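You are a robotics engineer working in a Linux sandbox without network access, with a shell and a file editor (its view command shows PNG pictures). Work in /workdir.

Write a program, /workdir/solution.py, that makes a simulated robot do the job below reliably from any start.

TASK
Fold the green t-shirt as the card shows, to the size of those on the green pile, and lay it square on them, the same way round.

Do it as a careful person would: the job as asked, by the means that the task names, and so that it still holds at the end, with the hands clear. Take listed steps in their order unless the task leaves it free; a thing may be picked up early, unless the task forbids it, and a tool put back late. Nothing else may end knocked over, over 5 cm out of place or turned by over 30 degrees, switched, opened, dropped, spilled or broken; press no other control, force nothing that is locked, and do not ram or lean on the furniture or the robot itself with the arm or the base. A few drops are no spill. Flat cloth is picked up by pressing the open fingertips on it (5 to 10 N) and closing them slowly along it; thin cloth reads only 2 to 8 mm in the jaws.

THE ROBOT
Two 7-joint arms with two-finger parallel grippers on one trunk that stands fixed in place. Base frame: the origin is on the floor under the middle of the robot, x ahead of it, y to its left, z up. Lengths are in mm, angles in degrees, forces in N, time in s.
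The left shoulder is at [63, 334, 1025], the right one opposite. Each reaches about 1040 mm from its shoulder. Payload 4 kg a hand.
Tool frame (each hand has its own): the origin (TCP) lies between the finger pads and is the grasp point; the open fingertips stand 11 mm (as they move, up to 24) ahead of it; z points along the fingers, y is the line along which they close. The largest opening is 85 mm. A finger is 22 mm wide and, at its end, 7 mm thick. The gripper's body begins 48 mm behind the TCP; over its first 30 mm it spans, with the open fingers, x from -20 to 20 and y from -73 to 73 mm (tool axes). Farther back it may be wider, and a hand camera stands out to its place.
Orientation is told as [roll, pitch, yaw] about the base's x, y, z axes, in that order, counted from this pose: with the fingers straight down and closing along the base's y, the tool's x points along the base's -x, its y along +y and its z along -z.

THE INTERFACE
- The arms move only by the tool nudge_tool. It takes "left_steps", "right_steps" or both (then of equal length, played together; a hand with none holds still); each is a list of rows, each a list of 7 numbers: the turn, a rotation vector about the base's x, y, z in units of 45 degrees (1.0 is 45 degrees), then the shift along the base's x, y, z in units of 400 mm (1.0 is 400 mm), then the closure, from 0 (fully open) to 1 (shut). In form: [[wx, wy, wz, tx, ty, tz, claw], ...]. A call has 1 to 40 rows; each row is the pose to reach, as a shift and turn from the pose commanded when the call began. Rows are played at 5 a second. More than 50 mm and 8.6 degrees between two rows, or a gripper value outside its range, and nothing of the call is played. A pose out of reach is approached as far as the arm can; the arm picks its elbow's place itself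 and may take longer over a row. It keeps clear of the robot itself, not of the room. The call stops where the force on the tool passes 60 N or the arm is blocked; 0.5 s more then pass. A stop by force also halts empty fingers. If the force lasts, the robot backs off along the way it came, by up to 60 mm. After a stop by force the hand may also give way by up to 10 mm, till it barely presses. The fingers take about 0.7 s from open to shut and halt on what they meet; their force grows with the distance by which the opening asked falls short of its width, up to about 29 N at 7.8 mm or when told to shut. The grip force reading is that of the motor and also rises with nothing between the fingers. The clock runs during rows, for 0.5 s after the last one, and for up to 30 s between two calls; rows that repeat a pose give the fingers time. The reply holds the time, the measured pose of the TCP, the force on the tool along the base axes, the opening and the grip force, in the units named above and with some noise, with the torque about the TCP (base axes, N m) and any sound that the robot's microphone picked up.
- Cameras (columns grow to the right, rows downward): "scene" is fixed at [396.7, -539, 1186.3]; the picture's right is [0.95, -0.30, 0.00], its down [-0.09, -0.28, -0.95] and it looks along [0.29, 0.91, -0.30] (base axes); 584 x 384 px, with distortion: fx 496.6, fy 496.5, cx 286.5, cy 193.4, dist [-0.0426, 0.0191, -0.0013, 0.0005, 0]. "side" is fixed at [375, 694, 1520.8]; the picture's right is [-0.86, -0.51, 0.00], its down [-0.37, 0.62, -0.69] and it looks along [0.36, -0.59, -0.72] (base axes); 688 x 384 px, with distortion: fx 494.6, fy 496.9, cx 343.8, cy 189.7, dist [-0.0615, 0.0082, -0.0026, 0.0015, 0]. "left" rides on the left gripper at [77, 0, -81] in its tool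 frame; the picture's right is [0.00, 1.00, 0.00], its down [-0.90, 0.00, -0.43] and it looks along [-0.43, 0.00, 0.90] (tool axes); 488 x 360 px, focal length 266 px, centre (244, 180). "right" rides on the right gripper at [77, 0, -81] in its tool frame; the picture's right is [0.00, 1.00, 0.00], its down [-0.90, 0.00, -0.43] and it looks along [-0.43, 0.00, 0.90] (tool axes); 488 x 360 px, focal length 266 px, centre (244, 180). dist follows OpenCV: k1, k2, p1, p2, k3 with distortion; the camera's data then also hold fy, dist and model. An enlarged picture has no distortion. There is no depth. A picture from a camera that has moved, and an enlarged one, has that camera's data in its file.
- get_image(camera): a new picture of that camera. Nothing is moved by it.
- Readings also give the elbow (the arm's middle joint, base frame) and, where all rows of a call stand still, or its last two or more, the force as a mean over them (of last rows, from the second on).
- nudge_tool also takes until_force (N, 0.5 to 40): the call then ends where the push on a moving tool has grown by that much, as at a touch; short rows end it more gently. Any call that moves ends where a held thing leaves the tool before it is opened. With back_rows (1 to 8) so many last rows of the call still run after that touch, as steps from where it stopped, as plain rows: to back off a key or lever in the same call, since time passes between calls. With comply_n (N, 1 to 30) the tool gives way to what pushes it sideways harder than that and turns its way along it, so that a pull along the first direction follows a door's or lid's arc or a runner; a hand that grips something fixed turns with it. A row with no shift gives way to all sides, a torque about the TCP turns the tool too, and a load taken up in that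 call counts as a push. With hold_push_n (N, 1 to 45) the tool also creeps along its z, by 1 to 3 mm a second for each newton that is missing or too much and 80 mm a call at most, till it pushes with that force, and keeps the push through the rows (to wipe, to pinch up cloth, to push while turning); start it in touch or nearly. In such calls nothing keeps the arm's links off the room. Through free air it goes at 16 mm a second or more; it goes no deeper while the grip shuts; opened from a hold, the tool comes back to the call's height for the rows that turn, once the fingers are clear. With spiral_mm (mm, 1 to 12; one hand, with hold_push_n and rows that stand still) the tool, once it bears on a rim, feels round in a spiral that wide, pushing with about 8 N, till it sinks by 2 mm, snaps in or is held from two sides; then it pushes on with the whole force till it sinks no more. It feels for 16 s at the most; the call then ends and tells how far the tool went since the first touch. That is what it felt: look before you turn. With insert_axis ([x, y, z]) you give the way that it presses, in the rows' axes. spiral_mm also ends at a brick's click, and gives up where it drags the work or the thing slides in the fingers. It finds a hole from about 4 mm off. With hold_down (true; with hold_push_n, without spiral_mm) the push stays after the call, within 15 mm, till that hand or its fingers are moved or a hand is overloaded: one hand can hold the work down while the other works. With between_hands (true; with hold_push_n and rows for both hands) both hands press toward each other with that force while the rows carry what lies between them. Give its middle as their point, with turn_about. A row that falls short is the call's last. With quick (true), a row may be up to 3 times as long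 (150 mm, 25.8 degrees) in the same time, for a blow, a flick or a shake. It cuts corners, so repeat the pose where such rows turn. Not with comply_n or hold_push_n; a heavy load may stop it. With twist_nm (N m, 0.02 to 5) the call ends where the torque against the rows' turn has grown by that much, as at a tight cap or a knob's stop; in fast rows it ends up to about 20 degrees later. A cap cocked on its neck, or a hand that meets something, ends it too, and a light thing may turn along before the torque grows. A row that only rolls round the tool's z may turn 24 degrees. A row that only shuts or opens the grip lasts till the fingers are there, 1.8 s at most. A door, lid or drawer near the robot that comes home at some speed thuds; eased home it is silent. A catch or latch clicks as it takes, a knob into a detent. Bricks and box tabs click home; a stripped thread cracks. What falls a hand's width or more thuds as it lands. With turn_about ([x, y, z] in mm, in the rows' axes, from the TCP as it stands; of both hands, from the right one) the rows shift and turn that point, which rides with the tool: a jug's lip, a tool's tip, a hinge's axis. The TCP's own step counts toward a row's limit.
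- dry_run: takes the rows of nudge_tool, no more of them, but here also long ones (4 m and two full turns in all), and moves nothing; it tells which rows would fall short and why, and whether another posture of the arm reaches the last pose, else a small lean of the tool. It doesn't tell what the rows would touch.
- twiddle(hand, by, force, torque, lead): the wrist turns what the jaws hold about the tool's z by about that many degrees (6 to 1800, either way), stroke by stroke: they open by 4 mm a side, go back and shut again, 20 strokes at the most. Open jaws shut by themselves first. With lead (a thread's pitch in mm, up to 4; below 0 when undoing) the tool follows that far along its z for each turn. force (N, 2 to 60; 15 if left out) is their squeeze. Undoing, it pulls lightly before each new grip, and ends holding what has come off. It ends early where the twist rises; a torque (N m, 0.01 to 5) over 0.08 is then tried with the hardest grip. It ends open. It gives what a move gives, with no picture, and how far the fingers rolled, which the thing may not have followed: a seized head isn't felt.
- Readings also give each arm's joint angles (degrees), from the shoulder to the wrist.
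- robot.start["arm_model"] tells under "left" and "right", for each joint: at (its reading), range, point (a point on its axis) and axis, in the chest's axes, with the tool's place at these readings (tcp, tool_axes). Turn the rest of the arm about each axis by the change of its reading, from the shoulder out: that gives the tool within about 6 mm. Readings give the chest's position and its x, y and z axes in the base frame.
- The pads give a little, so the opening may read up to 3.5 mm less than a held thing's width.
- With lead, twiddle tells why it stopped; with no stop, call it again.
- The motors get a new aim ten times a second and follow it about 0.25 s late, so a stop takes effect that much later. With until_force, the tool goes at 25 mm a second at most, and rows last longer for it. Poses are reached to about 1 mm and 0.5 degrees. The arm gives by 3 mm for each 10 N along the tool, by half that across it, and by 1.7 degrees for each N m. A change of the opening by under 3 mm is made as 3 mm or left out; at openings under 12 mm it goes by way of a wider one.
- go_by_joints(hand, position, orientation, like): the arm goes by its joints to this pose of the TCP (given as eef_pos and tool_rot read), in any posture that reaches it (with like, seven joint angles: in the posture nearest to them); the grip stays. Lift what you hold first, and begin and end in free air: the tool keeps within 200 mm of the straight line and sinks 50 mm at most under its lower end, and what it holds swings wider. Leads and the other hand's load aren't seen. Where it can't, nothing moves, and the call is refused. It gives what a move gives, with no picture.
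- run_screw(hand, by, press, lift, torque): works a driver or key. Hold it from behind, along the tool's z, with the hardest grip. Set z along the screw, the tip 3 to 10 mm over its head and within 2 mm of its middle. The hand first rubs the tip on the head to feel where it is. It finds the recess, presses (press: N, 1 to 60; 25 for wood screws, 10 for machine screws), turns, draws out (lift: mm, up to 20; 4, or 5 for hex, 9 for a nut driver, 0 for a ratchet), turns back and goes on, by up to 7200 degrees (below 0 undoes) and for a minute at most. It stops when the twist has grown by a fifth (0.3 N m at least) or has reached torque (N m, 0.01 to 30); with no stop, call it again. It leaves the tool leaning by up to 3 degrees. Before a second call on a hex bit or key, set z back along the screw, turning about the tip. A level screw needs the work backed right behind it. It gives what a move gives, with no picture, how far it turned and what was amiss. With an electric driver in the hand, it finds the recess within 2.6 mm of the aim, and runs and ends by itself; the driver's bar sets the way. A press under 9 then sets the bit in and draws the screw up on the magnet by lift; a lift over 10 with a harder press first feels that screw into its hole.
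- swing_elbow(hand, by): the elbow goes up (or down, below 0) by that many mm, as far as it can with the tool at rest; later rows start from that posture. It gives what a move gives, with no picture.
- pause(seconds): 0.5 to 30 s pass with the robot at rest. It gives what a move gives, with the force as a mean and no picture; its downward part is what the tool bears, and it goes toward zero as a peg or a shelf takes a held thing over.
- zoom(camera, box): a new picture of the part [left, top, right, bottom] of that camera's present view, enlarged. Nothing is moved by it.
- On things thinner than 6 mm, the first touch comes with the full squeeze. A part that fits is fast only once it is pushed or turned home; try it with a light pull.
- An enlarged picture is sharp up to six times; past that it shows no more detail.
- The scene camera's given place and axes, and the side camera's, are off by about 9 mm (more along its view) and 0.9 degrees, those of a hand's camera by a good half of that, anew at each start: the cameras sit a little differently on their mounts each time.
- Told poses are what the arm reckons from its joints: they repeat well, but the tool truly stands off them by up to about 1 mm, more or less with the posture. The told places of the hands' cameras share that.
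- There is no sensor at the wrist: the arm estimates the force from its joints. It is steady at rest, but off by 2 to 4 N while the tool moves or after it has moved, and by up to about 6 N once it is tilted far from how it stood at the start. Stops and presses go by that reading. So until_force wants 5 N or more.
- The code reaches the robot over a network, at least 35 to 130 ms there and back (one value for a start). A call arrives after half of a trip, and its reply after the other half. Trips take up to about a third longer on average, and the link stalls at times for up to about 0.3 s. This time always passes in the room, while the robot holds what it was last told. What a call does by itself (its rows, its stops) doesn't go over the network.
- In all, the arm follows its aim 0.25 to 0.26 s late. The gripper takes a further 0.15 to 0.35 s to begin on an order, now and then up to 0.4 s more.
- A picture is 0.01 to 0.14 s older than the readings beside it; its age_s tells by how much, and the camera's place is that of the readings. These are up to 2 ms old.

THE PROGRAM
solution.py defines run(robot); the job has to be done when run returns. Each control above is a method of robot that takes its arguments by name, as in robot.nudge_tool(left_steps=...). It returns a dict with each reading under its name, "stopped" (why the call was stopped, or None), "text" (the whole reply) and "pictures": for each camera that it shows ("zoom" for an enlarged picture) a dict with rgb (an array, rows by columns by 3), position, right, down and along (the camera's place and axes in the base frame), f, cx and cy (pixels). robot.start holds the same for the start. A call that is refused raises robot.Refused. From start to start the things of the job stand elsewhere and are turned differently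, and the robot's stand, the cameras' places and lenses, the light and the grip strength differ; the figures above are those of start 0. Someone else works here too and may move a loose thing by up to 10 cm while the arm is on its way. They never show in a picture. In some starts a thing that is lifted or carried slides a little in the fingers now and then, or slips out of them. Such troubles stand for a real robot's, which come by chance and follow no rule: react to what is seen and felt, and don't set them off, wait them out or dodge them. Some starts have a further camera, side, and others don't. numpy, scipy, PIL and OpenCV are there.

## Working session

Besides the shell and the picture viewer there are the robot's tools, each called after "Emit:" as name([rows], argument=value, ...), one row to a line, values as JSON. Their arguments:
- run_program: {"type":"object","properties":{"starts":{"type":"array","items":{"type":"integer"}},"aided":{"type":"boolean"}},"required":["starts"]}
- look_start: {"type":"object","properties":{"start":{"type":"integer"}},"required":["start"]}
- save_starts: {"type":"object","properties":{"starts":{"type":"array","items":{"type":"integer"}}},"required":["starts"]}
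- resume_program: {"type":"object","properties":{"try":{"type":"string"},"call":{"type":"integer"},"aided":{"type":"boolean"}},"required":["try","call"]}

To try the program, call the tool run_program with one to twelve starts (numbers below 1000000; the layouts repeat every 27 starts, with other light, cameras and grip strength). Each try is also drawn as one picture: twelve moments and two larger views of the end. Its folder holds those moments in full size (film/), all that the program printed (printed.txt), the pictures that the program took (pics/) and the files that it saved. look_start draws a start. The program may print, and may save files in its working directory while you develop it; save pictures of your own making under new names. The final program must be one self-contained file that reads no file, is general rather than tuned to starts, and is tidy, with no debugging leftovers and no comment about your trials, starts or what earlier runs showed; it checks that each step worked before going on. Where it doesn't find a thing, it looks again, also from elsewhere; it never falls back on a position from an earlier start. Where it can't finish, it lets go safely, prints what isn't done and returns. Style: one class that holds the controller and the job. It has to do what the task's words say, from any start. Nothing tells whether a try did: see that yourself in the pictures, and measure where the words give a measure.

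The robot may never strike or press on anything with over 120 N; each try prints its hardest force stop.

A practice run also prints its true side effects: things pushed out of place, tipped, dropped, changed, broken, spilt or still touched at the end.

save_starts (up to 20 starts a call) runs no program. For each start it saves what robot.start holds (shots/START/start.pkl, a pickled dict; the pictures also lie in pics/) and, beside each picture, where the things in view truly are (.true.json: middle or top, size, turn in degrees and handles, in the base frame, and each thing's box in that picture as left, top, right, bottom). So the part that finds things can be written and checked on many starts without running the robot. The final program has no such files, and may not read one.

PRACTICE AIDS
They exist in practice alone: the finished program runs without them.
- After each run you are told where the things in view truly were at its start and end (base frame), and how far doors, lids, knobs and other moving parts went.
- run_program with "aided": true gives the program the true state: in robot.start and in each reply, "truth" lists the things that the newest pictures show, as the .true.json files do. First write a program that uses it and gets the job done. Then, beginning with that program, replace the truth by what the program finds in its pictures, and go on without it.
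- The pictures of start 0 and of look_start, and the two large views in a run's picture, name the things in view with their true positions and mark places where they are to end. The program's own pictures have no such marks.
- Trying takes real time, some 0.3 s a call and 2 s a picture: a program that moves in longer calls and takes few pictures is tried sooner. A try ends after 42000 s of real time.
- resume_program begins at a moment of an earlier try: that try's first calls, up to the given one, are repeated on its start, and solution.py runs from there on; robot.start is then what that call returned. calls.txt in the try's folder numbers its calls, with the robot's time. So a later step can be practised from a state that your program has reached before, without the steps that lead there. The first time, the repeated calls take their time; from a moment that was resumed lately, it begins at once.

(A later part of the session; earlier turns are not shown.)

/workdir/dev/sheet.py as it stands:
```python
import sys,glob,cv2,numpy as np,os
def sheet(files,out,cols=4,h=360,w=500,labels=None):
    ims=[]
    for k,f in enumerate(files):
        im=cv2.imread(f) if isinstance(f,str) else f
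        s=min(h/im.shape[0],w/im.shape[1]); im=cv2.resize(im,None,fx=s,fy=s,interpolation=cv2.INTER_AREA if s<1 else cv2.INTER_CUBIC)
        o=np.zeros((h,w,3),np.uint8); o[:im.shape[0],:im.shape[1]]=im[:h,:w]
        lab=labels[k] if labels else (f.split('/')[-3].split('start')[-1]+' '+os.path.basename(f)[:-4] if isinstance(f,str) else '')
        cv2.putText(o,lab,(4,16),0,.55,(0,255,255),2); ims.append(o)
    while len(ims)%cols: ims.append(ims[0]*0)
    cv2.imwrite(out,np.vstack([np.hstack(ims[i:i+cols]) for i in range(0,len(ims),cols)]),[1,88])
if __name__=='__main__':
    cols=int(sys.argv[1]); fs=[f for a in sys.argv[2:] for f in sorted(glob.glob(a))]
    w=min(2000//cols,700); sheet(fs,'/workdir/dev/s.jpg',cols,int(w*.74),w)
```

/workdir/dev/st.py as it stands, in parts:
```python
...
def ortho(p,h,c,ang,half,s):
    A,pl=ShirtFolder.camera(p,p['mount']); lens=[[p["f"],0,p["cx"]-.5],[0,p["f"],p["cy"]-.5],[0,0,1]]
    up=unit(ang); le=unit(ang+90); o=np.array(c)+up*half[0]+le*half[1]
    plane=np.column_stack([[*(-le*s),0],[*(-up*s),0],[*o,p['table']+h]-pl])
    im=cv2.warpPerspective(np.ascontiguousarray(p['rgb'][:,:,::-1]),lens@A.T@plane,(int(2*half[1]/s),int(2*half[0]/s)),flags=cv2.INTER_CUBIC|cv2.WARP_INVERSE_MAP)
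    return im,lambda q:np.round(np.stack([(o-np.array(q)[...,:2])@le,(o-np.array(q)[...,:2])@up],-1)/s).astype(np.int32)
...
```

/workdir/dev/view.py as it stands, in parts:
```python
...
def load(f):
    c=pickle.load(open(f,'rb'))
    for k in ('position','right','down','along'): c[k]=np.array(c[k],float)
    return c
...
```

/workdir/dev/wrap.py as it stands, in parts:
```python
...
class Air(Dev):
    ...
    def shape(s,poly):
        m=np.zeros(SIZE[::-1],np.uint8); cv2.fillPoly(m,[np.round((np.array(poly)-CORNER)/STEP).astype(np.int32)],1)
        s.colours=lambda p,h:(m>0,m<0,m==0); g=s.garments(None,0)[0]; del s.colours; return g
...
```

Emit:
run_program(starts=[12,13,14,15,16,17,18,19,20,21,22,23], aided=true)

```text
start 12: the program ran to its end; ended at 350 s after 145 calls; force stops 0; side effects: club tee is still touched; picture: runs/014_start12/film.png
truly, at the start (base frame, mm): green t-shirt middle [652.0, 174.0, 766.0], its own corners (two of the hem, then the upper outer ends) [[670.0, 167.0, 741.0], [636.0, 225.0, 741.0], [614.0, 261.0, 745.0], [719.0, 101.0, 741.0]], the middle of its top edge [651.0, 289.0, 741.0], 24% lying open
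truly, at the end (base frame, mm): green t-shirt middle [751.0, 397.0, 747.0], its own corners (two of the hem, then the upper outer ends) [[723.0, 472.0, 741.0], [857.0, 569.0, 747.0], [547.0, 521.0, 749.0], [831.0, 149.0, 751.0]], the middle of its top edge [623.0, 272.0, 742.0], 66% lying open; folding card middle [994.0, 327.0, 873.0], turned -76.0 degrees
Looking again: a hand holds no cloth

start 13: the program ran to its end; ended at 392 s after 184 calls; force stops 0; side effects: club tee is still touched; picture: runs/014_start13/film.png
truly, at the start (base frame, mm): green t-shirt middle [652.0, 174.0, 766.0], its own corners (two of the hem, then the upper outer ends) [[670.0, 167.0, 741.0], [636.0, 225.0, 741.0], [614.0, 261.0, 745.0], [719.0, 101.0, 741.0]], the middle of its top edge [652.0, 289.0, 741.0], 24% lying open
truly, at the end (base frame, mm): green t-shirt middle [672.0, 586.0, 757.0], its own corners (two of the hem, then the upper outer ends) [[582.0, 566.0, 747.0], [625.0, 634.0, 744.0], [654.0, 612.0, 741.0], [597.0, 485.0, 741.0]], the middle of its top edge [767.0, 476.0, 742.0], 34% lying open; folding card middle [1046.0, 235.0, 873.0], turned -87.0 degrees; folded green t-shirt middle [742.0, -106.0, 771.0], turned -105.0 degrees; folded green t-shirt middle [751.0, -106.0, 750.0], turned -108.0 degrees
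Looking again: stopped in row 7 (right hand): the arm was blocked (hand on something outside); the commanded pose is now the measured one
Looking again: stopped in row 1 (right hand): the arm was blocked; the commanded pose is now the measured one
Looking again: stopped in row 1 (right hand): the arm was blocked; the commanded pose is now the measured one
Looking again: stopped in row 1 (right hand): the arm was blocked; the commanded pose is now the measured one
Looking again: stopped in row 1 (right hand): the arm was blocked; the commanded pose is now the measured one
Looking again: stopped in row 1 (right hand): the arm was blocked; the commanded pose is now the measured one
Looking again: stopped in row 1 (right hand): the arm was blocked; the commanded pose is now the measured one
Looking again: stopped in row 1 (right hand): the arm was blocked; the commanded pose is now the measured one
Looking again: stopped in row 1 (right hand): the arm was blocked; the commanded pose is now the measured one
Looking again: a hand holds no cloth
Looking again: stopped in row 8 (left hand): the held thing left the tool; the commanded pose is now the measured one
Looking again: stopped in row 6 (left hand): the held thing left the tool; the commanded pose is now the measured one
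Looking again: a hand holds no cloth

start 14: the program ran to its end; ended at 363 s after 153 calls; force stops 0; side effects: club tee is still touched; picture: runs/014_start14/film.png
truly, at the start (base frame, mm): green t-shirt middle [652.0, 174.0, 766.0], its own corners (two of the hem, then the upper outer ends) [[670.0, 167.0, 741.0], [636.0, 225.0, 741.0], [614.0, 261.0, 745.0], [719.0, 101.0, 741.0]], the middle of its top edge [652.0, 289.0, 741.0], 24% lying open; folded green t-shirt middle [645.0, -141.0, 771.0], turned -94.0 degrees; folded green t-shirt middle [655.0, -142.0, 750.0], turned -96.0 degrees
truly, at the end (base frame, mm): green t-shirt middle [715.0, 511.0, 746.0], its own corners (two of the hem, then the upper outer ends) [[746.0, 301.0, 753.0], [584.0, 304.0, 751.0], [518.0, 645.0, 747.0], [717.0, 636.0, 751.0]], the middle of its top edge [772.0, 686.0, 742.0], 68% lying open; folding card middle [1046.0, 229.0, 873.0], turned -83.0 degrees; folded green t-shirt middle [655.0, -142.0, 750.0], turned -96.0 degrees; folded green t-shirt middle [645.0, -141.0, 771.0], turned -94.0 degrees
Looking again: stopped in row 5 (right hand): the arm was blocked (hand on something outside); the commanded pose is now the measured one

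start 15: the program ran to its end; ended at 372 s after 177 calls; force stops 0; side effects: none; picture: runs/014_start15/film.png
truly, at the start (base frame, mm): green t-shirt middle [652.0, 174.0, 766.0], its own corners (two of the hem, then the upper outer ends) [[670.0, 167.0, 741.0], [636.0, 225.0, 741.0], [614.0, 261.0, 745.0], [719.0, 101.0, 741.0]], the middle of its top edge [652.0, 289.0, 741.0], 24% lying open; folded green t-shirt middle [721.0, -68.0, 771.0], turned -107.0 degrees; folded green t-shirt middle [730.0, -67.0, 750.0], turned -110.0 degrees
truly, at the end (base frame, mm): green t-shirt middle [709.0, -67.0, 794.0], its own corners (two of the hem, then the upper outer ends) [[826.0, -60.0, 790.0], [801.0, -156.0, 788.0], [767.0, -22.0, 791.0], [723.0, -122.0, 801.0]], the middle of its top edge [809.0, -96.0, 789.0], 26% lying open; folded green t-shirt middle [721.0, -68.0, 771.0], turned -107.0 degrees; folded green t-shirt middle [730.0, -67.0, 750.0], turned -110.0 degrees
Done: the shirt lies folded on the pile.

start 16: the program ran to its end; ended at 253 s after 119 calls; force stops 0; side effects: none; picture: runs/014_start16/film.png
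truly, at the start (base frame, mm): green t-shirt middle [652.0, 174.0, 766.0], its own corners (two of the hem, then the upper outer ends) [[670.0, 167.0, 741.0], [636.0, 225.0, 741.0], [614.0, 261.0, 745.0], [719.0, 101.0, 741.0]], the middle of its top edge [651.0, 289.0, 741.0], 24% lying open; folded green t-shirt middle [682.0, -117.0, 771.0], turned -57.0 degrees; folded green t-shirt middle [687.0, -112.0, 750.0], turned -59.0 degrees
truly, at the end (base frame, mm): green t-shirt middle [677.0, -126.0, 795.0], its own corners (two of the hem, then the upper outer ends) [[714.0, 1.0, 783.0], [803.0, -131.0, 788.0], [688.0, -70.0, 791.0], [733.0, -127.0, 803.0]], the middle of its top edge [778.0, -83.0, 786.0], 29% lying open; folded green t-shirt middle [682.0, -117.0, 771.0], turned -57.0 degrees; folded green t-shirt middle [687.0, -112.0, 750.0], turned -59.0 degrees
Done: the shirt lies folded on the pile.

start 17: the program ran to its end; ended at 922 s after 666 calls; force stops 0; side effects: none; picture: runs/014_start17/film.png
truly, at the start (base frame, mm): green t-shirt middle [652.0, 174.0, 766.0], its own corners (two of the hem, then the upper outer ends) [[670.0, 167.0, 741.0], [636.0, 225.0, 741.0], [614.0, 261.0, 745.0], [719.0, 101.0, 741.0]], the middle of its top edge [651.0, 289.0, 741.0], 24% lying open; folded green t-shirt middle [688.0, -96.0, 771.0], turned -76.0 degrees; folded green t-shirt middle [698.0, -83.0, 750.0], turned -79.0 degrees
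truly, at the end (base frame, mm): green t-shirt middle [764.0, 427.0, 747.0], its own corners (two of the hem, then the upper outer ends) [[711.0, 393.0, 747.0], [864.0, 178.0, 749.0], [555.0, 312.0, 749.0], [855.0, 605.0, 746.0]], the middle of its top edge [654.0, 552.0, 744.0], 62% lying open
 farther than a row can; nothing moved
Looking again: row 1 steps farther than a row can; nothing moved
Looking again: row 1 steps farther than a row can; nothing moved
Looking again: row 1 steps farther than a row can; nothing moved
Looking again: row 1 steps farther than a row can; nothing moved
Looking again: row 1 steps farther than a row can; nothing moved
Looking again: row 1 steps farther than a row can; nothing moved
Looking again: row 1 steps farther than a row can; nothing moved
Looking again: row 1 steps farther than a row can; nothing moved
Looking again: row 1 steps farther than a row can; nothing moved
Looking again: row 1 steps farther than a row can; nothing moved
Looking again: row 1 steps farther than a row can; nothing moved
Looking again: row 1 steps farther than a row can; nothing moved
Looking again: row 1 steps farther than a row can; nothing moved
Looking again: row 1 steps farther than a row can; nothing moved
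Looking again: row 1 steps farther than a row can; nothing moved
Looking again: row 1 steps farther than a row can; nothing moved
Looking again: row 1 steps farther than a row can; nothing moved
Looking again: row 1 steps farther than a row can; nothing moved
Looking again: row 1 steps farther than a row can; nothing moved
Looking again: row 1 steps farther than a row can; nothing moved
Looking again: row 1 steps farther than a row can; nothing moved
Looking again: row 1 steps farther than a row can; nothing moved
Looking again: row 1 steps farther than a row can; nothing moved
Looking again: row 1 steps farther than a row can; nothing moved
Looking again: row 1 steps farther than a row can; nothing moved
Looking again: row 1 steps farther than a row can; nothing moved
Looking again: row 1 steps farther than a row can; nothing moved
Looking again: row 1 steps farther than a row can; nothing moved
Looking again: row 1 steps farther than a row can; nothing moved
Looking again: row 1 steps farther than a row can; nothing moved
Looking again: row 1 steps farther than a row can; nothing moved
Looking again: row 1 steps farther than a row can; nothing moved
Looking again: row 1 steps farther than a row can; nothing moved
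Looking again: row 1 steps farther than a row can; nothing moved
Looking again: row 1 steps farther than a row can; nothing moved
Looking again: row 1 steps farther than a row can; nothing moved
Looking again: row 1 steps farther than a row can; nothing moved
Not done: the shirt is not folded and laid on the pile.

start 18: the program ran to its end; ended at 250 s after 119 calls; force stops 0; side effects: none; picture: runs/014_start18/film.png
truly, at the start (base frame, mm): green t-shirt middle [652.0, 174.0, 766.0], its own corners (two of the hem, then the upper outer ends) [[670.0, 167.0, 741.0], [636.0, 225.0, 741.0], [614.0, 261.0, 745.0], [719.0, 101.0, 741.0]], the middle of its top edge [651.0, 289.0, 741.0], 24% lying open
truly, at the end (base frame, mm): green t-shirt middle [723.0, -99.0, 793.0], its own corners (two of the hem, then the upper outer ends) [[819.0, -17.0, 795.0], [829.0, -175.0, 787.0], [764.0, -64.0, 786.0], [774.0, -141.0, 795.0]], the middle of its top edge [832.0, -98.0, 783.0], 29% lying open; folded green t-shirt middle [729.0, -95.0, 771.0], turned -88.0 degrees; folded green t-shirt middle [739.0, -90.0, 750.0], turned -91.0 degrees
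Done: the shirt lies folded on the pile.

start 19: the program ran to its end; ended at 352 s after 149 calls; force stops 0; side effects: club tee is still touched; picture: runs/014_start19/film.png
truly, at the start (base frame, mm): green t-shirt middle [652.0, 174.0, 766.0], its own corners (two of the hem, then the upper outer ends) [[670.0, 167.0, 741.0], [636.0, 225.0, 741.0], [614.0, 261.0, 745.0], [719.0, 101.0, 741.0]], the middle of its top edge [651.0, 289.0, 741.0], 24% lying open; folded green t-shirt middle [659.0, -124.0, 771.0], turned -96.0 degrees; folded green t-shirt middle [669.0, -126.0, 750.0], turned -98.0 degrees
truly, at the end (base frame, mm): green t-shirt middle [769.0, 378.0, 747.0], its own corners (two of the hem, then the upper outer ends) [[669.0, 556.0, 745.0], [865.0, 579.0, 741.0], [633.0, 371.0, 746.0], [640.0, 224.0, 752.0]], the middle of its top edge [807.0, 178.0, 742.0], 53% lying open; folding card middle [965.0, 220.0, 873.0], turned -80.0 degrees; folded green t-shirt middle [669.0, -126.0, 750.0], turned -98.0 degrees; folded green t-shirt middle [659.0, -124.0, 771.0], turned -96.0 degrees

start 20: the program ran to its end; ended at 248 s after 119 calls; force stops 0; side effects: none; picture: runs/014_start20/film.png
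truly, at the start (base frame, mm): green t-shirt middle [652.0, 174.0, 766.0], its own corners (two of the hem, then the upper outer ends) [[670.0, 167.0, 741.0], [636.0, 225.0, 741.0], [614.0, 261.0, 745.0], [719.0, 101.0, 741.0]], the middle of its top edge [652.0, 289.0, 741.0], 24% lying open; folded green t-shirt middle [719.0, -115.0, 771.0], turned -73.0 degrees; folded green t-shirt middle [728.0, -104.0, 750.0], turned -75.0 degrees
truly, at the end (base frame, mm): green t-shirt middle [709.0, -126.0, 794.0], its own corners (two of the hem, then the upper outer ends) [[783.0, -39.0, 791.0], [838.0, -169.0, 788.0], [715.0, -69.0, 795.0], [774.0, -144.0, 796.0]], the middle of its top edge [822.0, -131.0, 791.0], 29% lying open; folded green t-shirt middle [718.0, -115.0, 771.0], turned -73.0 degrees; folded green t-shirt middle [728.0, -104.0, 750.0], turned -75.0 degrees
Done: the shirt lies folded on the pile.

start 21: the program ran to its end; ended at 250 s after 119 calls; force stops 0; side effects: none; picture: runs/014_start21/film.png
truly, at the start (base frame, mm): green t-shirt middle [652.0, 174.0, 766.0], its own corners (two of the hem, then the upper outer ends) [[670.0, 167.0, 741.0], [636.0, 225.0, 741.0], [614.0, 261.0, 745.0], [719.0, 101.0, 741.0]], the middle of its top edge [651.0, 289.0, 741.0], 24% lying open; folded green t-shirt middle [682.0, -129.0, 771.0], turned -83.0 degrees; folded green t-shirt middle [693.0, -120.0, 750.0], turned -86.0 degrees
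truly, at the end (base frame, mm): green t-shirt middle [679.0, -131.0, 793.0], its own corners (two of the hem, then the upper outer ends) [[772.0, -71.0, 787.0], [800.0, -190.0, 789.0], [682.0, -70.0, 791.0], [738.0, -174.0, 795.0]], the middle of its top edge [790.0, -136.0, 789.0], 28% lying open; folded green t-shirt middle [682.0, -129.0, 771.0], turned -83.0 degrees; folded green t-shirt middle [693.0, -120.0, 750.0], turned -86.0 degrees
Done: the shirt lies folded on the pile.

start 22: the program ran to its end; ended at 442 s after 232 calls; force stops 0; side effects: none; picture: runs/014_start22/film.png
truly, at the start (base frame, mm): green t-shirt middle [652.0, 174.0, 766.0], its own corners (two of the hem, then the upper outer ends) [[670.0, 167.0, 741.0], [636.0, 225.0, 741.0], [614.0, 261.0, 745.0], [719.0, 101.0, 741.0]], the middle of its top edge [651.0, 289.0, 741.0], 24% lying open; folded green t-shirt middle [641.0, -98.0, 771.0], turned -88.0 degrees; folded green t-shirt middle [651.0, -94.0, 750.0], turned -91.0 degrees
truly, at the end (base frame, mm): green t-shirt middle [640.0, 610.0, 762.0], its own corners (two of the hem, then the upper outer ends) [[631.0, 527.0, 742.0], [662.0, 554.0, 744.0], [630.0, 591.0, 758.0], [588.0, 665.0, 741.0]], the middle of its top edge [580.0, 572.0, 744.0], 27% lying open; folded green t-shirt middle [648.0, -93.0, 771.0], turned -85.0 degrees; folded green t-shirt middle [660.0, -86.0, 750.0], turned -88.0 degrees; folding card middle [1028.0, 79.0, 873.0], turned -102.0 degrees
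Looking again: stopped in row 24 (right hand): the arm was blocked (hand on something outside); the commanded pose is now the measured one
Looking again: stopped in row 24 (right hand): the arm was blocked; the commanded pose is now the measured one
Looking again: stopped in row 24 (right hand): the arm was blocked; the commanded pose is now the measured one
Looking again: stopped in row 1 (right hand): the arm was blocked; the commanded pose is now the measured one
Looking again: stopped in row 1 (right hand): the arm was blocked; the commanded pose is now the measured one
Looking again: stopped in row 1 (right hand): the arm was blocked; the commanded pose is now the measured one
Looking again: stopped in row 1 (right hand): the arm was blocked; the commanded pose is now the measured one
Looking again: stopped in row 1 (right hand): the arm was blocked; the commanded pose is now the measured one
Looking again: stopped in row 1 (right hand): the arm was blocked; the commanded pose is now the measured one
Looking again: stopped in row 1 (right hand): the arm was blocked; the commanded pose is now the measured one
Looking again: stopped in row 1 (right hand): the arm was blocked; the commanded pose is now the measured one
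Looking again: a hand holds no cloth
Looking again: a hand holds no cloth
Looking again: stopped in row 8 (right hand): the arm was blocked (hand on something outside); the commanded pose is now the measured one
Looking again: a hand holds no cloth
Looking again: a hand holds no cloth
Looking again: a hand holds no cloth
Looking again: a hand holds no cloth

start 23: the program ran to its end; ended at 266 s after 119 calls; force stops 0; side effects: none; picture: runs/014_start23/film.png
truly, at the start (base frame, mm): green t-shirt middle [652.0, 174.0, 766.0], its own corners (two of the hem, then the upper outer ends) [[670.0, 167.0, 741.0], [636.0, 225.0, 741.0], [614.0, 261.0, 745.0], [719.0, 101.0, 741.0]], the middle of its top edge [652.0, 289.0, 741.0], 24% lying open; folded green t-shirt middle [678.0, -59.0, 771.0], turned -83.0 degrees; folded green t-shirt middle [690.0, -49.0, 750.0], turned -86.0 degrees
truly, at the end (base frame, mm): green t-shirt middle [657.0, -64.0, 794.0], its own corners (two of the hem, then the upper outer ends) [[758.0, -13.0, 790.0], [788.0, -95.0, 791.0], [658.0, 8.0, 797.0], [689.0, -116.0, 800.0]], the middle of its top edge [765.0, -65.0, 789.0], 25% lying open; folded green t-shirt middle [678.0, -59.0, 771.0], turned -83.0 degrees; folded green t-shirt middle [690.0, -49.0, 750.0], turned -86.0 degrees
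Done: the shirt lies folded on the pile.
```

```bash
cd /workdir; cat > dev/brief.py <<'E'
import sys,re,glob
for k in sys.argv[2:]:
    print('#####',k); last=''; t=''
    for l in open(f'/workdir/runs/{sys.argv[1]}_start{k}/log.txt'):
        l=l.rstrip().replace('np.float64','').replace('array','')
        if l.startswith('  #'): t=l.split()[1]; continue
        if l.startswith('  box') or l.startswith('PREP') : 
            if '-b' not in sys.argv[1]: continue
        if l.startswith('SURVEY'): l=' '.join(l.split()[:5])+' '+t
        if l.startswith('  side'): l='  side '+' '.join(re.findall(r'-?\d+\.\d?\d?|None',l))
        if l.startswith('  pinch'): l='  pinch '+' '.join(re.findall(r'-?\d+\.?\d*',l))
        if l.startswith(('  follow','MISFIT')): l=l.split('{')[0]
        if l!=last: print(l[:130])
        last=l
E
python3 dev/brief.py 014 12 14 19 | head -120
```

```text
##### 12
VARIANT (0, 16, 44, 16, 44, 4)
SURVEY 8 heaped 35215 0 t=52.0
  side 0.45 0.69 0.08 0.0 655.3 325.8 -136.0 None
== shake_out
  pinch 727.9 88.5 131 40 6
SURVEY 12 shaken 46782 248 t=77.6
  side 0.34 0.6 0.33 0.13 492.4 279.7 91.7 None
== stretch_out
  pinch 627.2 700.5 -112 579.2 305.8 75 30 4
TROUBLE a hand holds no cloth
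SURVEY 17 shaken 31705 294 t=117.1
  side 0.22 0.75 0.03 0.0 611.4 633.1 -141.7 None
== shake_out
  pinch 619.6 376.3 89 40 6
SURVEY 21 shaken 42336 2225 t=143.3
  side 0.69 0.77 0.15 0.0 710.5 684.9 -144.0 None
== shake_out
  pinch 713.2 424.2 80 40 6
SURVEY 25 shaken 50404 0 t=165.0
  side 0.62 0.79 0.0 0.0 752.6 472.0 177.4 None
== shake_out
  pinch 716.9 353.8 98 40 6
SURVEY 29 shaken 57780 1146 t=191.4
  side 0.75 0.63 0.0 0.0 708.0 424.5 169.4 None
== stretch_out
  pinch 621.0 709.4 -75 672.0 291.9 99 30 4
SURVEY 35 stretched 100132 2910 t=225.9
  side 0.85 0.9 0.61 0.11 611.5 284.2 36.2 None
  ready False
== shake_out
  pinch 865.5 617.0 -128 40 6
SURVEY 39 shaken 55177 1155 t=249.9
  side 0.76 0.66 0.01 0.0 698.1 544.3 -161.2 None
== stretch_out
  pinch 631.8 704.0 -112 675.3 277.3 112 30 4
SURVEY 45 stretched 102200 4436 t=285.2
  side 0.85 0.94 0.67 0.1 641.3 284.9 42.7 266.04 -31.72 56.95
  ready False
== shake_out
  pinch 873.9 624.3 -154 40 6
SURVEY 49 shaken 58277 2345 t=308.5
  side 0.43 0.64 0.35 0.0 571.4 564.5 -38.7 126.88 -179.86 6.11
== stretch_out
  pinch 628.0 696.3 -115 678.6 280.0 107 30 4
SURVEY 55 stretched 99686 2700 t=341.8
  side 0.77 0.94 0.67 0.09 619.7 267.2 37.3 None
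  ready False
== shake_out
  pinch 866.7 586.9 -133 40 6
LATE
##### 14
VARIANT (14, 16, 44, 16, 34, 8)
SURVEY 8 heaped 35062 0 t=53.1
  side 0.45 0.69 0.08 0.0 656.1 326.9 -136.2 None
== shake_out
  pinch 728.5 89.4 133 40 6
SURVEY 12 shaken 43567 0 t=79.7
  side 0.74 0.62 0.01 0.0 533.1 550.0 -12.4 None
== stretch_out
  pinch 633.6 707.1 -104 593.4 284.7 82 30 4
SURVEY 18 stretched 85941 0 t=115.6
  side 0.67 0.91 0.96 0.08 633.4 569.1 -36.7 None
  ready False
== spread
  pinch 577.3 315.8 -37 870.5 204.3 -37 26 2
TROUBLE stopped in row 5 (right hand): the arm was blocked (hand on something outside); the commanded pose is now the measured one
SURVEY 23 shaken 29032 70 t=152.0
  side 0.04 0.72 0.01 0.0 773.1 190.3 92.5 None
== shake_out
  pinch 630.7 238.9 84 40 6
SURVEY 27 shaken 39188 306 t=179.6
  side 0.59 0.84 0.01 0.0 560.5 450.9 18.6 None
== shake_out
  pinch 585.2 404.7 89 40 6
SURVEY 31 shaken 46960 0 t=201.2
  side 0.55 0.63 0.0 0.0 602.1 598.7 -18.6 None
== stretch_out
  pinch 652.8 714.9 -86 715.1 325.5 90 30 4
SURVEY 37 stretched 103874 0 t=230.4
  side 0.87 0.92 0.78 0.09 622.2 276.7 35.4 329.00 -117.09 56.81
  ready False
== shake_out
  pinch 855.6 614.1 -98 40 6
SURVEY 41 shaken 46087 0 t=253.7
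  side 0.82 0.62 0.0 0.0 512.8 376.9 16.7 None
== stretch_out
  pinch 570.8 628.2 -91 619.9 239.8 87 30 4
SURVEY 47 stretched 74626 0 t=286.9
  side 0.21 0.8 0.34 0.32 832.0 179.0 74.6 23.76 -40.38 0.89
== shake_out
  pinch 873.5 594.4 -126 40 6
SURVEY 51 shaken 51194 0 t=309.1
  side 0.83 0.62 0.0 0.0 676.8 391.0 163.4 None
== stretch_out
  pinch 600.7 713.7 -79 615.7 262.5 92 30 4
SURVEY 57 stretched 76545 136 t=341.5
  side 0.84 0.85 0.8 0.01 734.9 553.6 -52.2 201.71 -183.17 7.05
  ready False
== spread
  pinch 624.5 318.4 -52 852.1 151.1 -52 26 2
LATE
##### 19
VARIANT (14, 16, 44, 16, 44, 8)
SURVEY 8 heaped 35672 0 t=51.3
  side 0.48 0.71 0.08 0.0 658.0 325.9 -136.2 None
== shake_out
  pinch 730.5 88.5 132 40 6
SURVEY 12 shaken 46408 0 t=73.8
  side 0.21 0.8 0.0 0.0 746.2 499.3 162.3 None
== stretch_out
  pinch 632.4 701.9 -116 572.3 305.3 84 30 4
SURVEY 18 stretched 53896 2121 t=106.3
  side 0.73 0.72 0.01 0.0 867.9 414.6 -153.6 None
== shake_out
  pinch 865.3 554.5 -108 40 6
SURVEY 22 shaken 42968 0 t=131.2
  side 0.48 0.67 0.15 0.0 589.3 600.0 -50.2 None
== shake_out
  pinch 534.3 348.4 115 40 6
```

```bash
cd /workdir; python3 dev/st.py 014 stretch_all 0 4 430 1000 50 850
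```

```text
(no output)
```

View /workdir/dev/s.jpg

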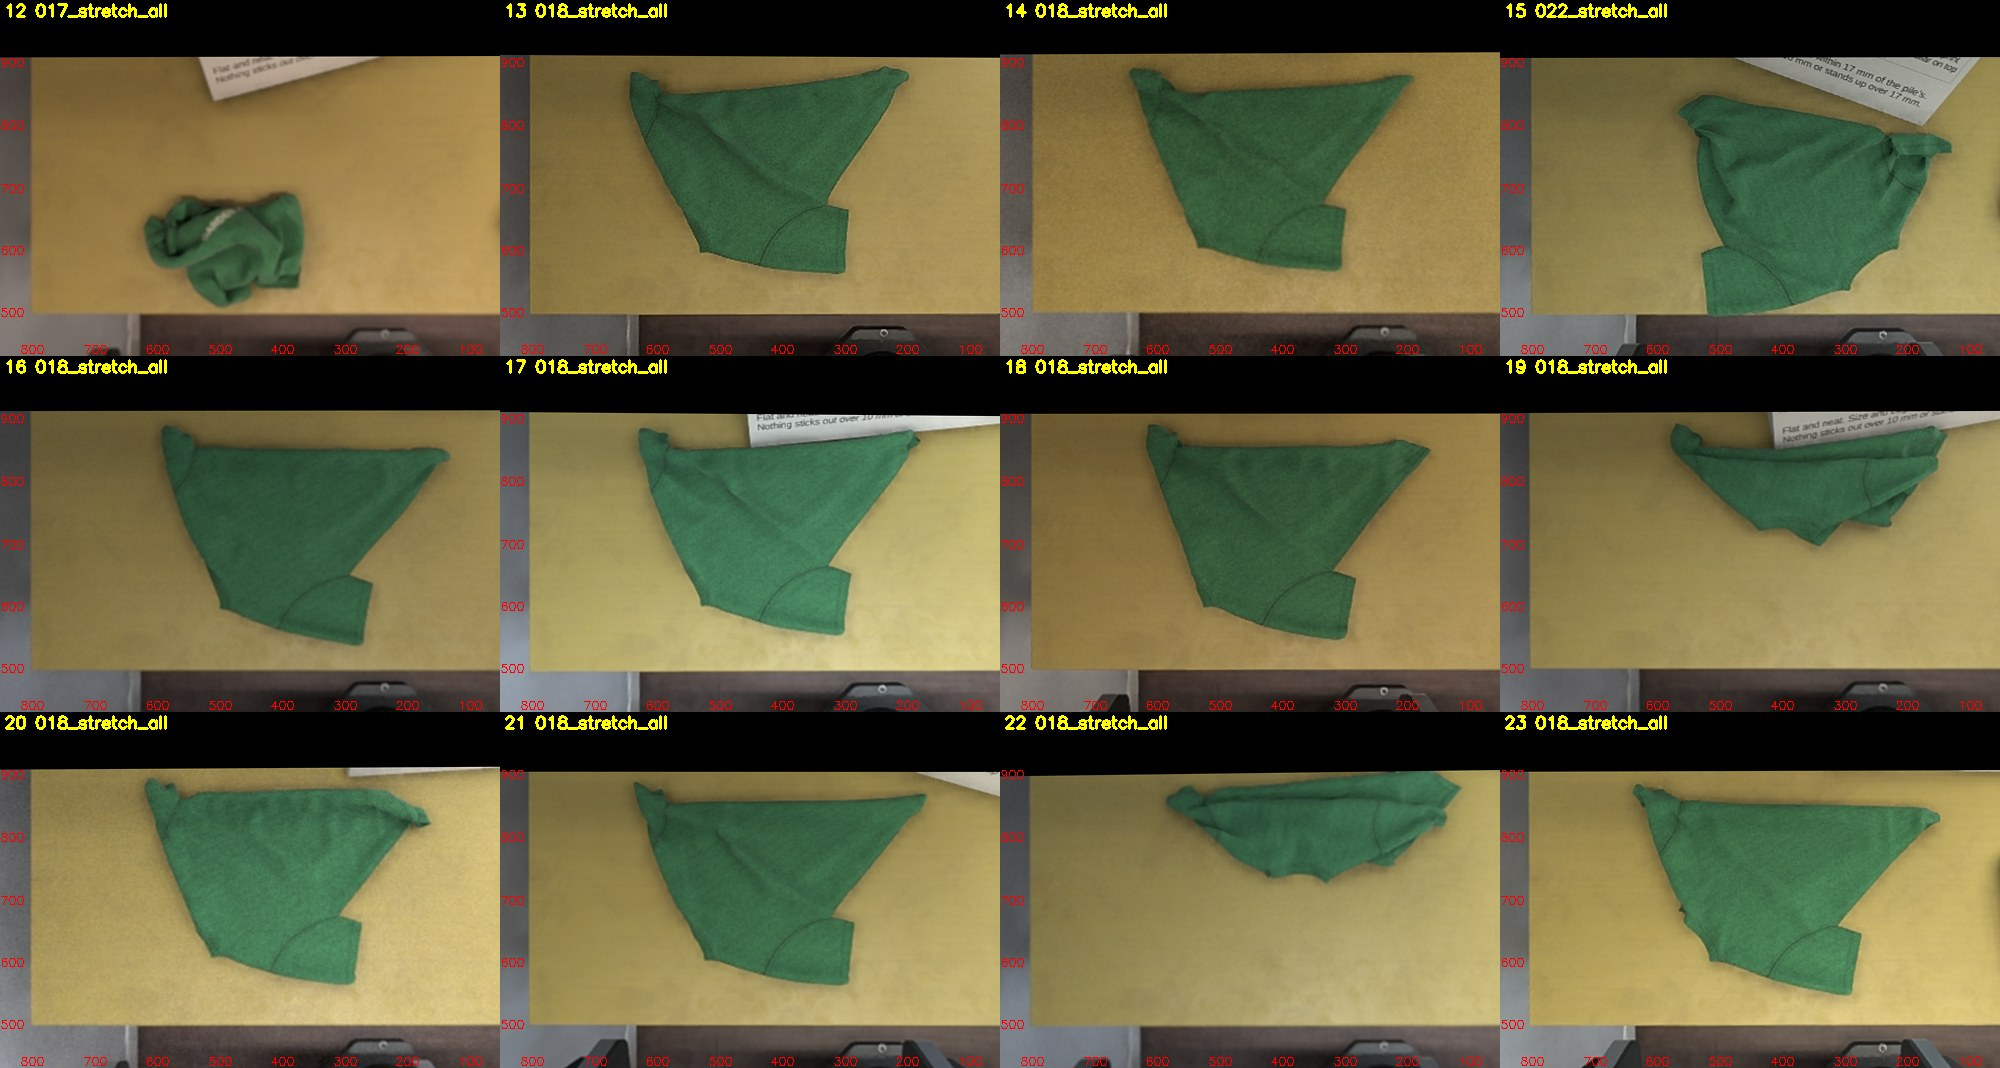

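```bash
cd /workdir; for k in 13 14 22; do echo "#### $k"; grep -n -B6 -A3 -m1 TROUBLE runs/014_start$k/log.txt | cut -c1-420; done; echo; grep -n -m3 -i "refused\|farther" runs/014_start17/printed.txt; grep -n -B8 -A3 -m1 TROUBLE runs/014_start17/log.txt | cut -c1-330
```

```text
#### 13
46-  side {'neck': np.float64(0.62), 'sleeve': np.float64(0.9), 'side': np.float64(0.92), 'hem': np.float64(0.16)} [620.6, 564.2] -34.2 fold None
47-  ready False
48-== spread
49-  pinch {'left': ([574.2, 307.8], -34), 'right': ([878.5, 210.5], -34)} (26, 2) {}
50-  #49 t=112.5 real=1426 l:[574.0, 307.7, 26.2, -34.2, 0.0, 0.4] F[-0.6, 1.6, 1.0] o26.5 j7=37.6 r:[877.4, 210.3, 23.4, 22.3, 57.0, 23.4] F[-0.2, 1.0, -1.9] o26.5 j7=-24.3 
51-  #50 t=114.8 real=1470 l:[573.9, 307.7, 17.3, -34.2, -0.1, -0.1] F[-0.7, 0.2, 0.2] o25.8 j7=38.1 r:[888.5, 227.8, 68.0, 23.0, 86.3, 45.1] F[-3.3, 0.3, -3.5] o26.5 j7=-13.5 stopped in row 7 (right hand): the arm was blocked (hand on something outside); the comman right hand out of reach, approached as far as the arm can: row 7 (row 7: joint 4 at its end (1 is at the shoulder); short by 3.0 mm and 7.0 degrees) the 
52:TROUBLE stopped in row 7 (right hand): the arm was blocked (hand on something outside); the commanded pose is now the measured one
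53-  #53 t=116.0 real=1488 l:[573.8, 307.7, 16.5, -34.2, -0.1, -0.1] F[-1.3, 0.4, 0.1] o25.8 j7=38.1 r:[889.1, 230.1, 73.3, 23.0, 87.5, 46.0] F[1.9, 1.0, 0.9] o26.5 j7=-11.9 stopped in row 1 (right hand): the arm was blocked; the commanded pose is now the measured the right wrist leant on something, up to 31 N hardest press of base, trunk or arm so far: 55 N stops so far: 2
54-TROUBLE stopped in row 1 (right hand): the arm was blocked; the commanded pose is now the measured one
55-  #54 t=116.9 real=1502 l:[573.6, 307.6, 15.1, -34.2, -0.1, -0.1] F[-1.5, -0.2, 0.4] o74.8 j7=38.1 r:[890.5, 231.0, 78.9, 23.1, 88.4, 46.6] F[0.4, 1.1, 0.0] o85.7 j7=-10.4 stopped in row 1 (right hand): the arm was blocked; the commanded pose is now the measured the right wrist leant on something, up to 28 N hardest press of base, trunk or arm so far: 55 N stops so far: 3
#### 14
49-== spread
50-  pinch {'left': ([577.3, 315.8], -37), 'right': ([870.5, 204.3], -37)} (26, 2) {}
51-  #49 t=121.5 real=1613 l:[576.8, 315.5, 27.4, -36.8, -0.0, -0.0] F[-1.2, -0.2, 0.8] o26.2 j7=39.3 r:[870.9, 203.7, 27.7, 16.0, 59.4, 17.4] F[-0.7, 1.2, 0.2] o25.9 j7=-49.3 
52-  #50 t=123.2 real=1645 l:[578.1, 316.1, 2.0, -36.8, -0.0, -0.0] F[-0.5, -0.9, 2.8] o26.2 j7=39.4 r:[870.8, 204.2, 2.3, 16.2, 60.8, 18.6] F[0.0, -0.7, 4.3] o25.9 j7=-54.3 
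53-  #51 t=125.7 real=1716 l:[586.6, 326.2, 1.9, -36.8, 0.0, 0.2] F[-2.0, -1.0, 5.0] o2.9 j7=40.2 r:[868.5, 212.1, 2.4, 16.1, 61.2, 18.4] F[0.6, -0.5, 4.8] o2.9 j7=-55.7 
54-  #54 t=128.7 real=1836 l:[586.4, 326.1, 2.3, -36.8, -0.0, 0.3] F[-1.6, -1.0, 0.9] o2.9 j7=40.1 r:[869.3, 239.4, 41.6, 17.9, 80.9, 38.3] F[1.1, 1.1, 4.6] o2.9 j7=-116.5 stopped in row 5 (right hand): the arm was blocked (hand on something outside); the comman the right wrist leant on something, up to 16 N stops so far: 1
55:TROUBLE stopped in row 5 (right hand): the arm was blocked (hand on something outside); the commanded pose is now the measured one
56-  #55 t=131.1 real=1929 l:[587.2, 327.0, 1.1, -36.7, -0.0, 0.3] F[-0.8, -0.5, 0.1] o49.9 j7=40.1  stops so far: 1
57-  #56 t=134.6 real=2018 l:[480.5, 619.5, 299.1, 10.1, 15.2, 3.1] F[-0.4, 0.8, -0.1] o85.1 j7=37.0  stops so far: 1
58-  #57 t=137.0 real=2074 r:[868.0, 238.4, 401.8, 17.9, 82.0, 38.7] F[-0.3, 1.1, -0.6] o2.9 j7=-101.2  stops so far: 1
#### 22
68-SURVEY 28 stretched 91694 0 {'centre': [771.0, 444.0, 747.0], 'top_z': 775.0, 'own_corners': [[714.0, 405.0, 750.0], [886.0, 199.0, 751.0], [567.0, 327.0, 749.0], [857.0, 618.0, 752.0]], 'lies_open': 0.63, 'neck': [658.0, 571.0, 742.0]}
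69-  side {'neck': np.float64(0.72), 'sleeve': np.float64(0.93), 'side': np.float64(0.92), 'hem': np.float64(0.22)} [639.5, 575.5] -36.9 fold None
70-  ready False
71-== spread
72-  pinch {'left': ([579.0, 320.7], -37), 'right': ([881.8, 212.0], -37)} (26, 2) {}
73-  #73 t=173.8 real=2936 l:[579.2, 320.6, 36.6, -37.2, 0.2, 0.1] F[-0.1, -0.2, -0.5] o26.0 j7=38.0 r:[880.7, 215.5, 49.2, 22.1, 83.8, 41.0] F[0.5, -2.2, -3.3] o26.0 j7=-18.2 stopped in row 24 (right hand): the arm was blocked (hand on something outside); the comma the right wrist leant on something, up to 17 N stops so far: 1
74:TROUBLE stopped in row 24 (right hand): the arm was blocked (hand on something outside); the commanded pose is now the measured one
75-  #76 t=181.4 real=2956 l:[609.6, 429.8, 439.8, 0.0, 14.9, 0.1] F[0.7, 0.0, 0.6] o84.8 j7=14.5 r:[420.0, -429.0, 290.4, -0.1, 15.6, 0.3] F[0.3, -0.6, -1.9] o85.2 j7=-159.1  stops so far: 1
76-SURVEY 32 stretched 91652 0 {'centre': [771.0, 444.0, 747.0], 'top_z': 775.0, 'own_corners': [[714.0, 405.0, 750.0], [886.0, 199.0, 751.0], [567.0, 327.0, 749.0], [857.0, 618.0, 752.0]], 'lies_open': 0.63, 'neck': [658.0, 571.0, 742.0]}
77-  side {'neck': np.float64(0.73), 'sleeve': np.float64(0.94), 'side': np.float64(0.91), 'hem': np.float64(0.2)} [640.3, 575.7] -37.0 fold None

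2:Looking again: row 1 steps farther than a row can; nothing moved
3:Looking again: row 1 steps farther than a row can; nothing moved
4:Looking again: row 1 steps farther than a row can; nothing moved
45-  #46 t=111.5 real=1459 l:[610.2, 429.9, 439.6, 0.1, 15.0, 0.2] F[-0.8, -0.3, -0.1] o85.2 j7=15.2 r:[419.6, -430.2, 290.2, -0.1, 15.2, 0.4] F[-0.6, 0.9, -0.9] o85.2 j7=22.5 
46-SURVEY 18 stretched 95672 1722 {'centre': [764.0, 427.0, 747.0], 'top_z': 769.0, 'own_corners': [[711.0, 393.0, 747.0], [862.0, 178.0, 753.0], [555.0, 312.0, 749.0], [855.0, 605.0, 746.0]], 'lies_open': 0.62, 'neck': [654.0, 552.0, 744.0]}
47-  side {'neck': np.float64(0.66), 'sleeve': np.float64(0.9), 'side': np.float64(0.95), 'hem': np.float64(0.17)} [628.9, 562.3] -38.2 fold None
48-  ready False
49-== spread
50-  pinch {'left': ([565.0, 311.1], -38), 'right': ([863.9, 194.8], -38)} (26, 2) {}
51-  #49 t=116.8 real=1473 l:[565.4, 310.9, 26.8, -38.1, -0.2, -0.1] F[0.0, 0.3, 1.8] o26.4 j7=39.5 r:[864.2, 195.5, 29.3, 9.4, 63.8, 10.7] F[2.2, 2.2, 0.1] o26.4 j7=-71.0 
52-  #50 t=119.2 real=1510 l:[564.9, 311.6, 9.8, -38.1, -0.1, -0.2] F[0.4, 0.2, 0.8] o26.4 j7=39.6 r:[861.3, 211.3, 44.1, 11.2, 85.7, 28.6] F[1.2, 2.1, -0.8] o26.4 j7=-129.5 stopped in row 7 (right hand): the arm was blocked; the commanded pose is now the measured the right wrist leant on something, up to 44 N stops so far: 1
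53:TROUBLE stopped in row 7 (right hand): the arm was blocked; the commanded pose is now the measured one
54-  #53 t=124.5 real=1538 l:[609.7, 430.1, 439.4, -0.0, 15.1, -0.2] F[1.1, 0.2, -0.6] o85.2 j7=15.3 r:[418.8, -428.9, 289.8, 0.2, 16.0, 0.4] F[-2.2, 1.0, -0.9] o85.2 j7=-111.4  stops so far: 1
55-SURVEY 22 stretched 95517 1654 {'centre': [764.0, 427.0, 747.0], 'top_z': 769.0, 'own_corners': [[711.0, 393.0, 747.0], [864.0, 178.0, 749.0], [555.0, 312.0, 749.0], [855.0, 605.0, 746.0]], 'lies_open': 0.62, 'neck': [654.0, 552.0, 744.0]}
56-  side {'neck': np.float64(0.66), 'sleeve': np.float64(0.91), 'side': np.float64(0.94), 'hem': np.float64(0.16)} [628.7, 562.4] -38.2 fold None
```

```bash
cd /workdir; python3 dev/brief.py 014 13 15 22 | cut -c1-100 | grep -v "^  ready" | head -130
```

```text
##### 13
VARIANT (7, 16, 44, 16, 44, 8)
SURVEY 8 heaped 35908 0 t=53.7
  side 0.48 0.71 0.08 0.0 656.2 326.0 -136.3 None
== shake_out
  pinch 728.2 88.8 135 40 6
SURVEY 12 shaken 46015 0 t=74.8
  side 0.82 0.65 0.0 0.0 523.9 556.7 -12.9 None
== stretch_out
  pinch 627.8 703.9 -110 578.5 291.0 70 30 4
SURVEY 18 stretched 91058 0 t=107.3
  side 0.62 0.9 0.92 0.16 620.6 564.2 -34.2 None
== spread
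  pinch 574.2 307.8 -34 878.5 210.5 -34 26 2
TROUBLE stopped in row 7 (right hand): the arm was blocked (hand on something outside); the commande
TROUBLE stopped in row 1 (right hand): the arm was blocked; the commanded pose is now the measured o
SURVEY 22 stretched 14330 0 t=123.5
  side 0.31 0.72 0.14 0.0 626.5 563.7 -36.1 None
== shake_out
  pinch 594.2 466.0 -81 40 6
SURVEY 26 shaken 28199 0 t=151.3
  side 0.65 0.68 0.0 0.0 649.7 442.1 147.0 None
== shake_out
  pinch 598.9 405.0 90 40 6
SURVEY 30 shaken 33455 0 t=171.7
  side 0.41 0.61 0.0 0.0 776.4 672.8 169.6 None
== shake_out
  pinch 621.8 462.1 92 40 6
TROUBLE a hand holds no cloth
SURVEY 34 shaken 14830 0 t=189.6
  side 0.04 0.83 0.0 0.0 869.7 524.7 -121.6 None
== shake_out
  pinch 705.4 463.4 88 40 6
SURVEY 38 shaken 26116 0 t=210.1
  side 0.6 0.61 0.0 0.0 594.9 468.5 12.0 None
== shake_out
  pinch 598.1 402.6 82 40 6
SURVEY 42 shaken 29272 0 t=228.8
  side 0.64 0.6 0.0 0.0 736.2 632.5 172.4 None
== shake_out
  pinch 598.8 408.0 90 40 6
SURVEY 46 shaken 33318 0 t=249.7
  side 0.73 0.56 0.0 0.0 744.3 637.4 171.2 61.68 31.99 18.95
== shake_out
  pinch 603.2 426.0 87 40 6
TROUBLE stopped in row 8 (left hand): the held thing left the tool; the commanded pose is now the me
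SURVEY 50 heaped 27394 0 t=269.7
  side 0.08 0.73 0.28 0.0 834.9 414.6 124.5 None
== shake_out
  pinch 556.8 571.6 -44 40 6
SURVEY 54 shaken 28825 0 t=289.5
  side 0.32 0.82 0.0 0.0 735.4 465.3 176.6 None
== shake_out
  pinch 595.4 390.7 88 40 6
TROUBLE stopped in row 6 (left hand): the held thing left the tool; the commanded pose is now the me
SURVEY 58 heaped 17478 0 t=311.0
  side 0.54 0.65 0.07 0.0 809.8 359.1 -144.1 None
== shake_out
  pinch 754.0 395.6 177 40 6
SURVEY 62 shaken 27662 0 t=336.4
  side 0.65 0.6 0.0 0.0 729.8 629.2 174.2 None
== shake_out
  pinch 599.1 402.8 88 40 6
SURVEY 66 shaken 36362 0 t=356.8
  side 0.7 0.68 0.01 0.0 761.6 652.6 171.1 45.37 44.41 20.79
== shake_out
  pinch 618.2 432.3 94 40 6
TROUBLE a hand holds no cloth
SURVEY 70 shaken 16592 0 t=375.2
  side 0.38 0.72 0.0 0.0 852.8 427.1 106.0 None
== shake_out
  pinch 753.1 433.5 108 40 6
LATE
##### 15
VARIANT (7, 32, 24, 32, 44, 8)
SURVEY 8 heaped 35728 0 t=51.4
  side 0.48 0.71 0.09 0.0 655.2 326.6 -136.1 None
== shake_out
  pinch 620.0 290.3 -69 40 6
SURVEY 12 shaken 37872 0 t=73.7
  side 0.54 0.88 0.0 0.0 724.6 632.5 -158.5 None
== shake_out
  pinch 694.7 373.3 101 40 6
SURVEY 16 shaken 42129 0 t=93.9
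  side 0.53 0.69 0.0 0.0 537.1 587.3 -27.4 None
== stretch_out
  pinch 611.4 707.8 -96 531.6 321.8 73 30 4
SURVEY 22 stretched 98570 0 t=126.1
  side 0.93 0.86 0.21 0.0 567.2 254.8 38.0 289.06 -56.53 73.52
== shake_out
  pinch 514.9 499.1 -40 40 6
SURVEY 26 shaken 56747 0 t=149.3
  side 0.28 0.34 0.89 0.57 515.0 709.0 -70.3 8.62 42.10 32.23
== stretch_out
  pinch 629.1 712.9 -52 657.7 319.2 75 30 4
SURVEY 32 stretched 111753 404 t=182.1
  side 0.0 0.43 0.98 0.97 927.5 405.4 177.4 193.08 146.13 50.76
== shake_out
  pinch 513.0 279.7 39 40 6
SURVEY 36 shaken 75546 1643 t=210.7
  side 0.09 0.93 0.26 0.3 823.4 632.9 -131.3 -45.08 144.25 12.96
== stretch_out
  pinch 581.4 705.1 -72 633.4 232.7 84 30 4
SURVEY 42 stretched 94527 0 t=238.7
  side 0.93 0.9 0.89 0.08 589.2 543.5 -45.1 None
== spread
  pinch 502.5 304.0 -45 767.9 148.3 -45 26 2
SURVEY 48 spread 101902 287 t=263.8
  side 0.93 0.92 0.95 0.97 786.9 709.3 -102.0 80.06 71.95 8.77
== spread
  pinch 527.6 654.5 -102 562.0 337.5 -102 26 2
SURVEY 54 spread 110495 0 t=289.9
  side 0.94 0.88 0.95 0.82 783.4 707.8 -102.3 86.27 94.35 3.67
== fold_side
  pinch 529.1 656.4 -102 555.7 333.0 -102 26 2
SURVEY 60 narrowed 67914 0 t=309.9
  folded_to True
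== fold_hem
  pinch 769.2 288.2 168 642.9 312.8 168 32 4 25 7
  follow planned [-71.0, -349.0] seen [-65.6, -339.2] -0.0 
SURVEY 69 folded 34744 0 t=339.4
  folded_to True
== turn_over
  pinch 755.8 169.9 170 626.4 197.5 170 44 11 25
MISFIT 14.3 
END done
##### 22
VARIANT (7, 16, 24, 32, 44, 8)
SURVEY 8 heaped 35352 0 t=53.1
  side 0.46 0.7 0.08 0.0 655.5 327.8 -135.8 None
```

```bash
cd /workdir; cat > dev/seq.py <<'E'
# usage: seq.py RUN start[,start] [first last] : all surveys of a start with the grips taken next
import sys,glob,re,os; sys.path.insert(0,'/workdir/dev')
from st import *
run=sys.argv[1]; ims=[];labs=[]; cols=6; w=2000//cols
lo,hi=(int(a) for a in sys.argv[3:5]) if len(sys.argv)>3 else (0,99)
for k in sys.argv[2].split(','):
    d=f'/workdir/runs/{run}_start{k}'; L=open(d+'/log.txt').read().split('\n'); idx=[i for i,l in enumerate(L) if l.startswith('SURVEY') and 'none' not in l][lo:hi]
    for i in idx:
        n=int(L[i].split()[1]); f=glob.glob(f'{d}/my/{n:03d}_*')[0]; p=load(f)
        x0,x1,y0,y1=440,940,60,830; im,px=ortho(p,7,((x0+x1)/2,(y0+y1)/2),0,((x1-x0)/2,(y1-y0)/2),(y1-y0)/w); act=''
        for l in L[i+1:]:
            if l.startswith('SURVEY'): break
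            if l.startswith('=='): act+=l[3:9]
            if l.startswith('TROUBLE'): act+=' !'
            if l.startswith('  pinch'):
                for h,x,y in re.findall(r"'(left|right)': \(\[(-?[\d.]+), (-?[\d.]+)\]",l): cv2.circle(im,tuple(map(int,px([float(x),float(y)]))),4,(255,0,0) if h=='left' else (0,0,255),1)
        m=re.search(r"'own_corners': (\[\[.*?\]\]).*'neck': (\[.*?\])",L[i])
        if m:
            for c,t in zip(eval(m[1])+[eval(m[2])],'hHsSn'): cv2.putText(im,t,tuple(map(int,px(c)+[-3,3])),0,.38,(255,255,255),1)
        ims.append(im); labs.append(f'{k}:{n} {act}')
sheet(ims,'/workdir/dev/s.jpg',cols,int(ims[0].shape[0]*w/ims[0].shape[1]),w,labs)
E
python3 dev/seq.py 014 12,14,19; for k in 0 1 2 3 4 5 6 8 9 10 11; do grep -m1 -A1 "== spread" runs/012_start$k/log.txt | tail -1 | cut -c1-100; done
```

```text
  pinch {'left': ([554.7, 300.1], -45), 'right': ([827.8, 157.6], -45)} (26,) {'thickness': 4}
  pinch {'left': ([531.9, 295.5], -46), 'right': ([811.0, 159.1], -46)} (26,) {'thickness': 4}
  pinch {'left': ([559.5, 299.8], -45), 'right': ([832.7, 140.3], -45)} (26,) {'thickness': 4}
  pinch {'left': ([563.2, 309.9], -49), 'right': ([815.8, 149.7], -49)} (26,) {'thickness': 4}
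  pinch {'left': ([552.5, 302.5], -43), 'right': ([826.9, 168.0], -43)} (26,) {'thickness': 4}
  pinch {'left': ([566.6, 321.5], -41), 'right': ([846.6, 188.1], -41)} (26,) {'thickness': 4}
  pinch {'left': ([553.8, 292.2], -40), 'right': ([852.5, 163.4], -40)} (26,) {'thickness': 4}
  pinch {'left': ([549.0, 298.2], -45), 'right': ([823.4, 146.2], -45)} (26,) {'thickness': 4}
  pinch {'left': ([542.0, 294.9], -46), 'right': ([812.6, 156.3], -46)} (26,) {'thickness': 4}
  pinch {'left': ([558.7, 297.2], -44), 'right': ([831.3, 151.4], -44)} (26,) {'thickness': 4}
  pinch {'left': ([538.3, 286.6], -43), 'right': ([819.6, 155.3], -43)} (26,) {'thickness': 4}
```

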